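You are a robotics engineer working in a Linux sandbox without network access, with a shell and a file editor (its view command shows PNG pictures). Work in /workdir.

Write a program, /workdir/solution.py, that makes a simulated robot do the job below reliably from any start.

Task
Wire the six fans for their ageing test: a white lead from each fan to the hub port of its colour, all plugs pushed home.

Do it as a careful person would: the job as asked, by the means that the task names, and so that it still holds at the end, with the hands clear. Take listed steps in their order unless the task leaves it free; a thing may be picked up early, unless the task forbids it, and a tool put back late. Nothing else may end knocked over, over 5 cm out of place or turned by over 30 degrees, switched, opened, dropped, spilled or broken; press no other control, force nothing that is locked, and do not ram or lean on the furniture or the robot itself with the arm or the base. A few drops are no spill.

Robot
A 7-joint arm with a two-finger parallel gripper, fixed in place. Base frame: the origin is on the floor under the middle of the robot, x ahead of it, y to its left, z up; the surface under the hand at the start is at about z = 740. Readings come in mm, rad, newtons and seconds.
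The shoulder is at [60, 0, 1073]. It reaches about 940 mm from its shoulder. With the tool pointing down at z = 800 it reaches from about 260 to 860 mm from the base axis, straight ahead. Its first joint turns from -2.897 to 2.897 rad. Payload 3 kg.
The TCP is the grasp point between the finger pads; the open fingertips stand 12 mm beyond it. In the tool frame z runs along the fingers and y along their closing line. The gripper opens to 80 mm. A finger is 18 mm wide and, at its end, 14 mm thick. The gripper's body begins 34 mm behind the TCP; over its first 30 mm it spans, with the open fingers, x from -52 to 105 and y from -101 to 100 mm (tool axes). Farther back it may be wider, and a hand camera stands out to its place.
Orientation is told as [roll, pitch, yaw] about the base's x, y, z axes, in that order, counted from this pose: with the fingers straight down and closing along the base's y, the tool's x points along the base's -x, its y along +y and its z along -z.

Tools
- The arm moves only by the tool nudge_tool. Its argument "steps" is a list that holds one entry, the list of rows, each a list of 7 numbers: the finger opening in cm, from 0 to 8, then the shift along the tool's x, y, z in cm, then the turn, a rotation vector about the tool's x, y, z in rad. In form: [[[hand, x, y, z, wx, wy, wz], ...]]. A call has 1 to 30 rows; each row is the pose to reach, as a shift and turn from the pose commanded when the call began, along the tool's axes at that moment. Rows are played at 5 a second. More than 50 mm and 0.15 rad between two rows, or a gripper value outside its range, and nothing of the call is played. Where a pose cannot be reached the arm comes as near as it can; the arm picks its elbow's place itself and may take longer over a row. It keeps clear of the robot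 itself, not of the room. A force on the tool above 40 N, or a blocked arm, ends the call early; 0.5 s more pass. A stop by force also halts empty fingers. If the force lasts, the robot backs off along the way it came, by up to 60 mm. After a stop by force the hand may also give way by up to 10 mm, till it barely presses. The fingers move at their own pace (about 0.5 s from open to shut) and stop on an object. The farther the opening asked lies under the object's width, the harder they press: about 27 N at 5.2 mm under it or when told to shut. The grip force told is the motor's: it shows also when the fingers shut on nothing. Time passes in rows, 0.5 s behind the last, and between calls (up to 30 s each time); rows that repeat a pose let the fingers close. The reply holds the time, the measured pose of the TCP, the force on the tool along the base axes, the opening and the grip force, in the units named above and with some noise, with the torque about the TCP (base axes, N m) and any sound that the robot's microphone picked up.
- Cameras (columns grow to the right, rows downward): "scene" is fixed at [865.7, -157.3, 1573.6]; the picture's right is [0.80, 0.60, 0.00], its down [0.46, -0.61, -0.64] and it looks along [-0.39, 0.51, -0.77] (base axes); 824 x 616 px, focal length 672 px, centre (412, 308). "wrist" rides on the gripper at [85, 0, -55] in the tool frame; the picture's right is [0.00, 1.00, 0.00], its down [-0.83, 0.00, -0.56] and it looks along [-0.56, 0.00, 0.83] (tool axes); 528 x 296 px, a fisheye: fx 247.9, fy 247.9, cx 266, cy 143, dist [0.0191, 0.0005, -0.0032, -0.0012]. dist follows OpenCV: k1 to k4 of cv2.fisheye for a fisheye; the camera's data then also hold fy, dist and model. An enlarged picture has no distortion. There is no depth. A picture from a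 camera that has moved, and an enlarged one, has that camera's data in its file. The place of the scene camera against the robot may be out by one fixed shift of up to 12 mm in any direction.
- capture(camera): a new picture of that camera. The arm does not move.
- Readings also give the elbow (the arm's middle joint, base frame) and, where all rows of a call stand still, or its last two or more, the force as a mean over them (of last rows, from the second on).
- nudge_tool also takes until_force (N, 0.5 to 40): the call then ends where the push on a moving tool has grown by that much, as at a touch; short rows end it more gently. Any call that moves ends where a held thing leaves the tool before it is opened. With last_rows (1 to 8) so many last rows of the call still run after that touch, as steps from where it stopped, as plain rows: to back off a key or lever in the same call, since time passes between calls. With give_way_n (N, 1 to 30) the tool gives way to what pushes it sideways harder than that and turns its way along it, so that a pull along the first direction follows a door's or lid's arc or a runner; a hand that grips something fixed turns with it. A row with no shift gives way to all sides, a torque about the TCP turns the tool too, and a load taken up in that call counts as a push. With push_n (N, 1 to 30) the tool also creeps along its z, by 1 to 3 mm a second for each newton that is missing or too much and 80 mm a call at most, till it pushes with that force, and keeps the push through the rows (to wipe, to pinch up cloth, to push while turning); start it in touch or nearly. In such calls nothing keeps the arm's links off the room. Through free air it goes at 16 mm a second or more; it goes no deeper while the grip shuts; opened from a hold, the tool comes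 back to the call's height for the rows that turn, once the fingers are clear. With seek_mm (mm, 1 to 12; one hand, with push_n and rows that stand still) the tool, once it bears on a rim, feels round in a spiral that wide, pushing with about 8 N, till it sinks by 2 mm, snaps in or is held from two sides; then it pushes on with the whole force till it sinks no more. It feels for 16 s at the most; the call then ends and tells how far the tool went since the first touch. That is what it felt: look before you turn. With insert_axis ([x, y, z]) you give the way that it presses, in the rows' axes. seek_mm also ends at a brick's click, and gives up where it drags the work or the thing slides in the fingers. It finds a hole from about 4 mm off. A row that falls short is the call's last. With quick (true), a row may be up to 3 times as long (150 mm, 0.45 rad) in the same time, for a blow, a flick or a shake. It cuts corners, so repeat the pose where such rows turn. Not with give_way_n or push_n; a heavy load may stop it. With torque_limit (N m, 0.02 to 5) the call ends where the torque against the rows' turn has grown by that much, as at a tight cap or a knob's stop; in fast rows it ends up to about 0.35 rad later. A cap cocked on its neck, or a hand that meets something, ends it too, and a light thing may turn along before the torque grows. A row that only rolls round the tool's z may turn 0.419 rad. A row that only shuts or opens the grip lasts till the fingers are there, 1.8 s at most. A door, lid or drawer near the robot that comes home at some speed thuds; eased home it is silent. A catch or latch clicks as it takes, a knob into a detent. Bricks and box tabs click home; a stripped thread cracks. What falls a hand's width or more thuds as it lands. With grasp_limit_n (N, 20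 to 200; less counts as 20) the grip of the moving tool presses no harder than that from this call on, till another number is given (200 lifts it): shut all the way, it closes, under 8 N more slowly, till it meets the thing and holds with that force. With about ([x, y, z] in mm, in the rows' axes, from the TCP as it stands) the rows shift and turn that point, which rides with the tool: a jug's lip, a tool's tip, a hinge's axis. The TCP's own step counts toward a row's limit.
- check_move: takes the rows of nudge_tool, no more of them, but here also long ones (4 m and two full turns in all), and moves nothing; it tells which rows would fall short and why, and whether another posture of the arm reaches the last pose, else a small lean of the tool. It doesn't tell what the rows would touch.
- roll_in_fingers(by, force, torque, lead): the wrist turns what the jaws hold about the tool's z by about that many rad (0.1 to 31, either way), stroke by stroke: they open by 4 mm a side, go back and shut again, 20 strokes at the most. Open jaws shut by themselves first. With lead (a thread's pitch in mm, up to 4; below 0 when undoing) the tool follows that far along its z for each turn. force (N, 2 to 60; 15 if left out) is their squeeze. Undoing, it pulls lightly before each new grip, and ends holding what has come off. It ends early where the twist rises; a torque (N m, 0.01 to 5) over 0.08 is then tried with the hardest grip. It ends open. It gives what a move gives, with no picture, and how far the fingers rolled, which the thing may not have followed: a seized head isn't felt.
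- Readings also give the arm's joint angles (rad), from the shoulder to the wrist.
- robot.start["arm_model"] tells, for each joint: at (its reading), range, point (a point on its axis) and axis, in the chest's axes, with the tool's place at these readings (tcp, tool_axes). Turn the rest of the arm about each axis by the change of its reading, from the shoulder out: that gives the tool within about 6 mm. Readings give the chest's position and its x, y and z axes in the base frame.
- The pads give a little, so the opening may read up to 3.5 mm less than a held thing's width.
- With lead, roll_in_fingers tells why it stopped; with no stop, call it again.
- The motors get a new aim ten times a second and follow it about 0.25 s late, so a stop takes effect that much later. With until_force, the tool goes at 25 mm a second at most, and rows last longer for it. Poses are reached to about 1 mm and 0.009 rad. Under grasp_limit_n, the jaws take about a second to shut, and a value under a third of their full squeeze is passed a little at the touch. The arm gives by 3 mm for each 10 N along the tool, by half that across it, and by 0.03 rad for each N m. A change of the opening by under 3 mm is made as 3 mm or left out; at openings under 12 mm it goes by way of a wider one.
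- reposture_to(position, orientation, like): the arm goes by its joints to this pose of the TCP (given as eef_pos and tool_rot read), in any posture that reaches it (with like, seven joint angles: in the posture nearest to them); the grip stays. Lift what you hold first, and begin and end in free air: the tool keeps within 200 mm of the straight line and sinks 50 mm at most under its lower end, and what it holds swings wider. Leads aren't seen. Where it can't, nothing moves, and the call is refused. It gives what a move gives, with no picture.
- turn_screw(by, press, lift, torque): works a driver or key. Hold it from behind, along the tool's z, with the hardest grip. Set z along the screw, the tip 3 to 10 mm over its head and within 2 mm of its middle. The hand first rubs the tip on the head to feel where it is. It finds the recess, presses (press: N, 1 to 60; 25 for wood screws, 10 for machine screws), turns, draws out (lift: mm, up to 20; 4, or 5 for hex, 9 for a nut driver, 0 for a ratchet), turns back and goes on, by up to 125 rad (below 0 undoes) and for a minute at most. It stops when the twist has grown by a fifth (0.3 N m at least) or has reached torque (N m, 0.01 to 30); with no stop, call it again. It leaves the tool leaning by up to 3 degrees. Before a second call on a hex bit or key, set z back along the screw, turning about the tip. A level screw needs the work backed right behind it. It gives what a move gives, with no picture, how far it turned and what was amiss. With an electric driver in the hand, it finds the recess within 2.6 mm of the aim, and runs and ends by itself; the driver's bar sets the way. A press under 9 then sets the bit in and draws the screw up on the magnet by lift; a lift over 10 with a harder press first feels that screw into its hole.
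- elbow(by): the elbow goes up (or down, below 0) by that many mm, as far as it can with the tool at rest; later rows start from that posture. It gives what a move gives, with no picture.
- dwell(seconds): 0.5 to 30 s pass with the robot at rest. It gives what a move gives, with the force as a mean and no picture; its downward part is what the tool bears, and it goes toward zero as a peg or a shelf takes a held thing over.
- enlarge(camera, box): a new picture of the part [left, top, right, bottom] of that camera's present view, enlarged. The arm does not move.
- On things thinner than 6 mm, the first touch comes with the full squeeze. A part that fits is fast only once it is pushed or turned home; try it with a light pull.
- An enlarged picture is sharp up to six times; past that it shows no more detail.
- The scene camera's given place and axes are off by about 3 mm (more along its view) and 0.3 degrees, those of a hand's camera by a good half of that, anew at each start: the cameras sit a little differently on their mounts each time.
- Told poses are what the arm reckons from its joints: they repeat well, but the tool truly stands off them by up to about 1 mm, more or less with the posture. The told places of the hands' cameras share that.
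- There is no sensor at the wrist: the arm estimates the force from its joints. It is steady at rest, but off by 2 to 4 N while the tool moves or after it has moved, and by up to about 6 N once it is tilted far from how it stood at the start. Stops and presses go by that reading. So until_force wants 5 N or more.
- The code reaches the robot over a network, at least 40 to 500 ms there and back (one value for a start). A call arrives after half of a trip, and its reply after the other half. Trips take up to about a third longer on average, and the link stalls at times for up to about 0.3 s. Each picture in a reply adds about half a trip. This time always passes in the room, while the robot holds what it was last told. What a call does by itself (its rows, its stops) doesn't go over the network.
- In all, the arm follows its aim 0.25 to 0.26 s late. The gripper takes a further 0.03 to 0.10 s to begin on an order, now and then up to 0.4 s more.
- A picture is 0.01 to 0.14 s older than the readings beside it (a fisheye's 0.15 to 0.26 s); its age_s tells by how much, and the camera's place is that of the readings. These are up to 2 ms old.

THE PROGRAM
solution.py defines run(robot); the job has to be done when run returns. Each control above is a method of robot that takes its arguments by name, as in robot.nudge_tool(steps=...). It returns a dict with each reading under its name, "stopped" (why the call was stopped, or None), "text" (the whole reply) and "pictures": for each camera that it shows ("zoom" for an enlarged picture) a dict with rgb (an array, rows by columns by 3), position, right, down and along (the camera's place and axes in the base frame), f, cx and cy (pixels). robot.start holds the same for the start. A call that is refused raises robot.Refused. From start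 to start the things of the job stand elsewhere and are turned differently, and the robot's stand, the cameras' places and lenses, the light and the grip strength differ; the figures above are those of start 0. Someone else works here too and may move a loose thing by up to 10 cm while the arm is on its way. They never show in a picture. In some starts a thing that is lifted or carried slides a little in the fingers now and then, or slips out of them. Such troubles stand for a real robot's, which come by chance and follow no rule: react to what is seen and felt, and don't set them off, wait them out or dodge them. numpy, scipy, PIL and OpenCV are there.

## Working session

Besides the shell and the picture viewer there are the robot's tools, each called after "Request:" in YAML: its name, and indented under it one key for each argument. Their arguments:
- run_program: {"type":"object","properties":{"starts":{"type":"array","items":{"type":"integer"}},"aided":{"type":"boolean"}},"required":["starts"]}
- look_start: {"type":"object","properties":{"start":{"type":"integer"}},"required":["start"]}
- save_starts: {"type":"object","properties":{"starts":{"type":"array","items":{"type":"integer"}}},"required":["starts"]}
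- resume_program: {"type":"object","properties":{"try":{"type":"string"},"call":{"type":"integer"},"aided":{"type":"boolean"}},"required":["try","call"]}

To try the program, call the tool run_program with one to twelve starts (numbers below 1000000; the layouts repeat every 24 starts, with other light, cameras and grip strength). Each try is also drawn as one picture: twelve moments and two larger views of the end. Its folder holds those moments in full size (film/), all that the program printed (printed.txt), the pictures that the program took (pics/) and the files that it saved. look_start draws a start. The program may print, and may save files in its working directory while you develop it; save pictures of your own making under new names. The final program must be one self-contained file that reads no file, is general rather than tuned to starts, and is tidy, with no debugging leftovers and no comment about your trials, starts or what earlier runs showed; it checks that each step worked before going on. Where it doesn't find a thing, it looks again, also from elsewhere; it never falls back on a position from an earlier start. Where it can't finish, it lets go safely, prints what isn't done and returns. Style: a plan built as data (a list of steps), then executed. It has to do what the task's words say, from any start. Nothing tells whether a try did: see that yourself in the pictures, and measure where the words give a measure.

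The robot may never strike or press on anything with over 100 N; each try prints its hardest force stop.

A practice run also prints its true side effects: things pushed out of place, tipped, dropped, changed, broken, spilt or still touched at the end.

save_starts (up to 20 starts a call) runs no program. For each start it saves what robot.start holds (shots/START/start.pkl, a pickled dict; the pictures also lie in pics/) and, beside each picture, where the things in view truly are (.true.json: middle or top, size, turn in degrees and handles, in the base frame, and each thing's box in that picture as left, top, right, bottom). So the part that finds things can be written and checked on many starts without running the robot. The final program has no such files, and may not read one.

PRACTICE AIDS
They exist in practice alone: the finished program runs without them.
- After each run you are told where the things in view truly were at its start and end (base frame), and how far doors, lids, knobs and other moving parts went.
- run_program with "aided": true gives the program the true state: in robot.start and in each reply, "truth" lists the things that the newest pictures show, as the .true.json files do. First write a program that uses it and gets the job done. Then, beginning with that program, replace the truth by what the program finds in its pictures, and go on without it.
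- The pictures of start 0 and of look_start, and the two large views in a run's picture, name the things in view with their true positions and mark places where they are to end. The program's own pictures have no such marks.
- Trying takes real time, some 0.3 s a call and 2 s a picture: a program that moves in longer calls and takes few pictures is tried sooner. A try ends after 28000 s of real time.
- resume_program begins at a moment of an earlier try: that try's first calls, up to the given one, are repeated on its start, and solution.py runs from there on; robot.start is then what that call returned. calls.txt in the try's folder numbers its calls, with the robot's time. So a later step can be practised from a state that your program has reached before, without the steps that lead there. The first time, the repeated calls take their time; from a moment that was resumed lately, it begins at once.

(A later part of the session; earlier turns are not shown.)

View /workdir/tmp/a.png

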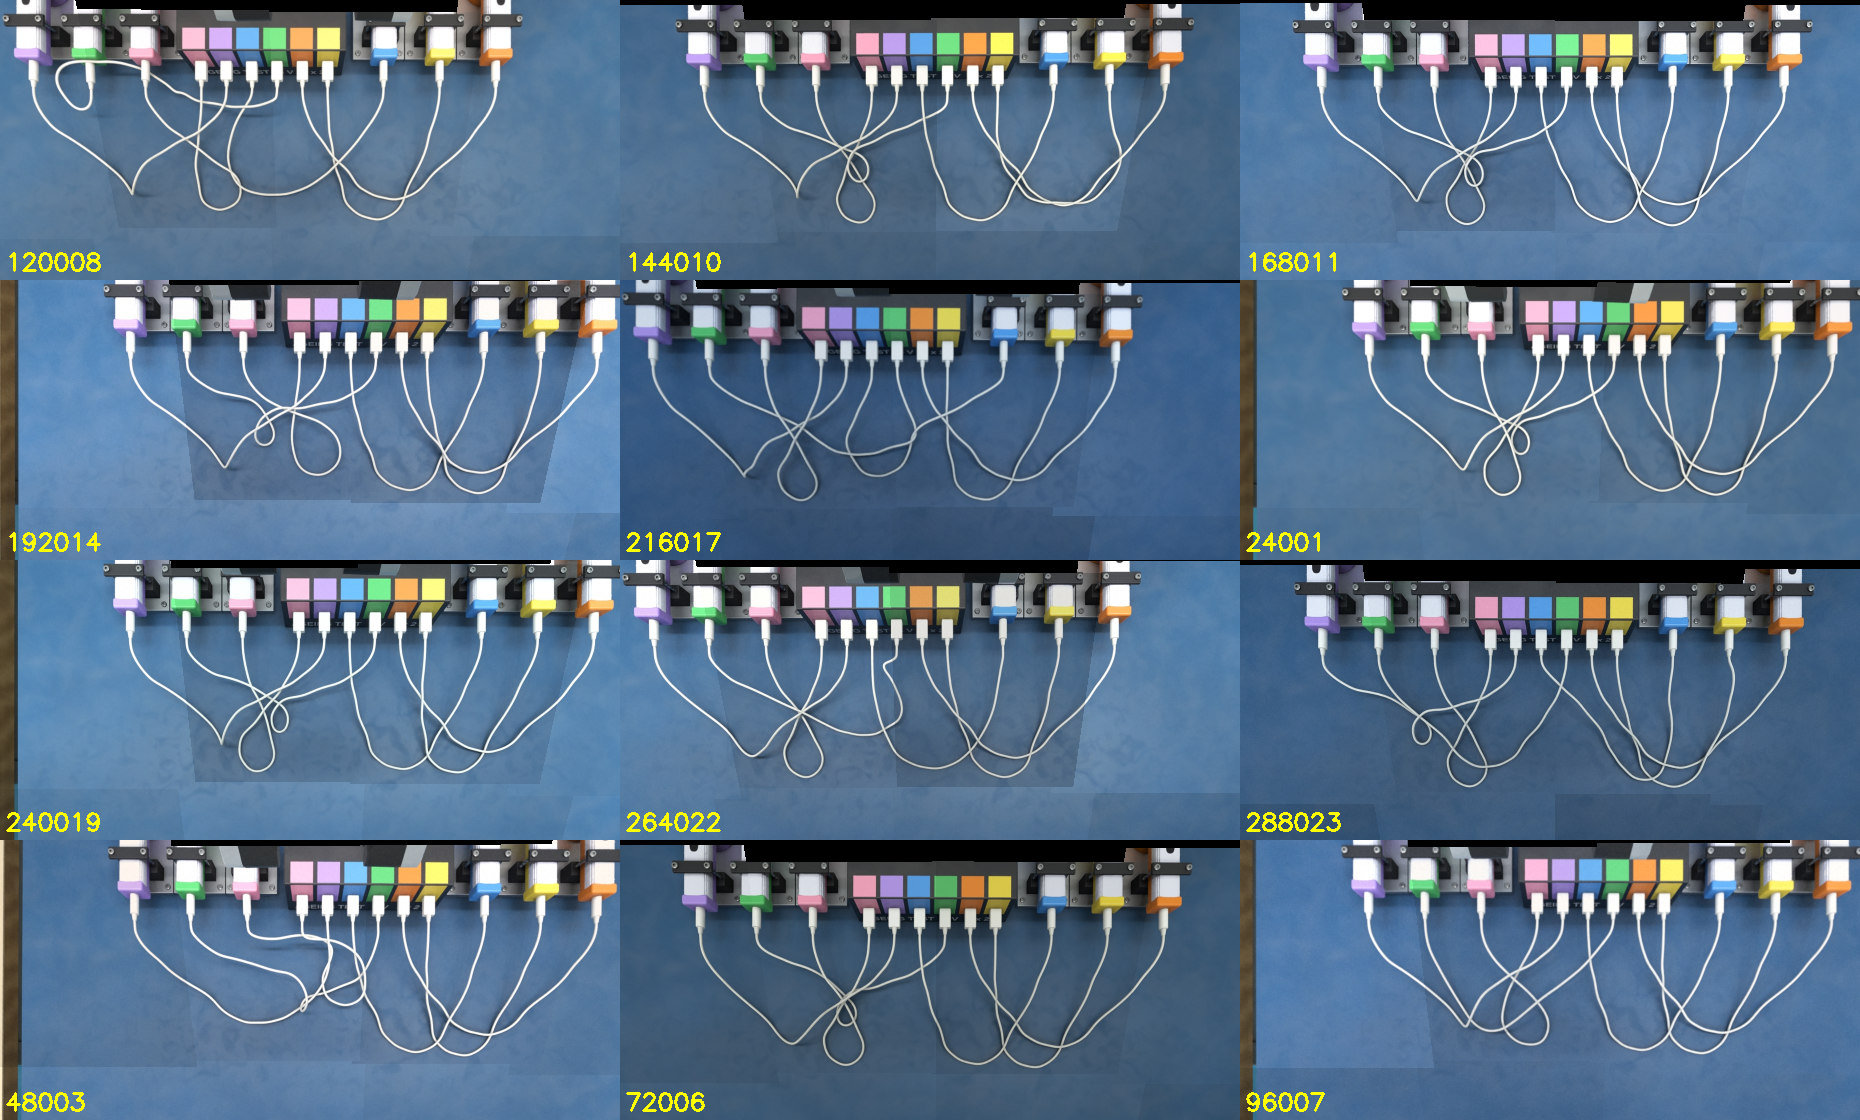

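View /workdir/runs/025_start264022/film.png

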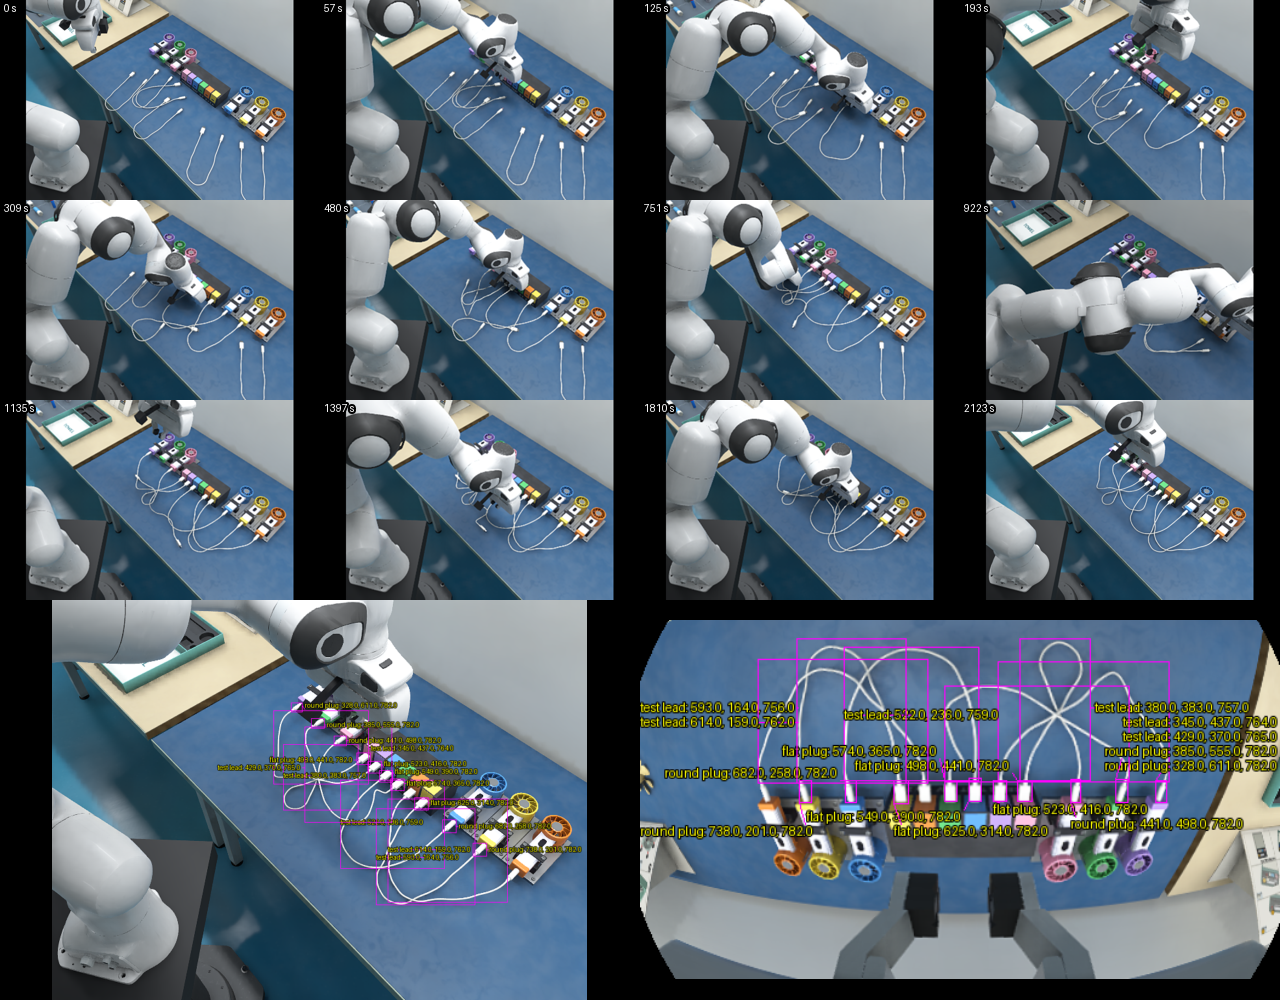

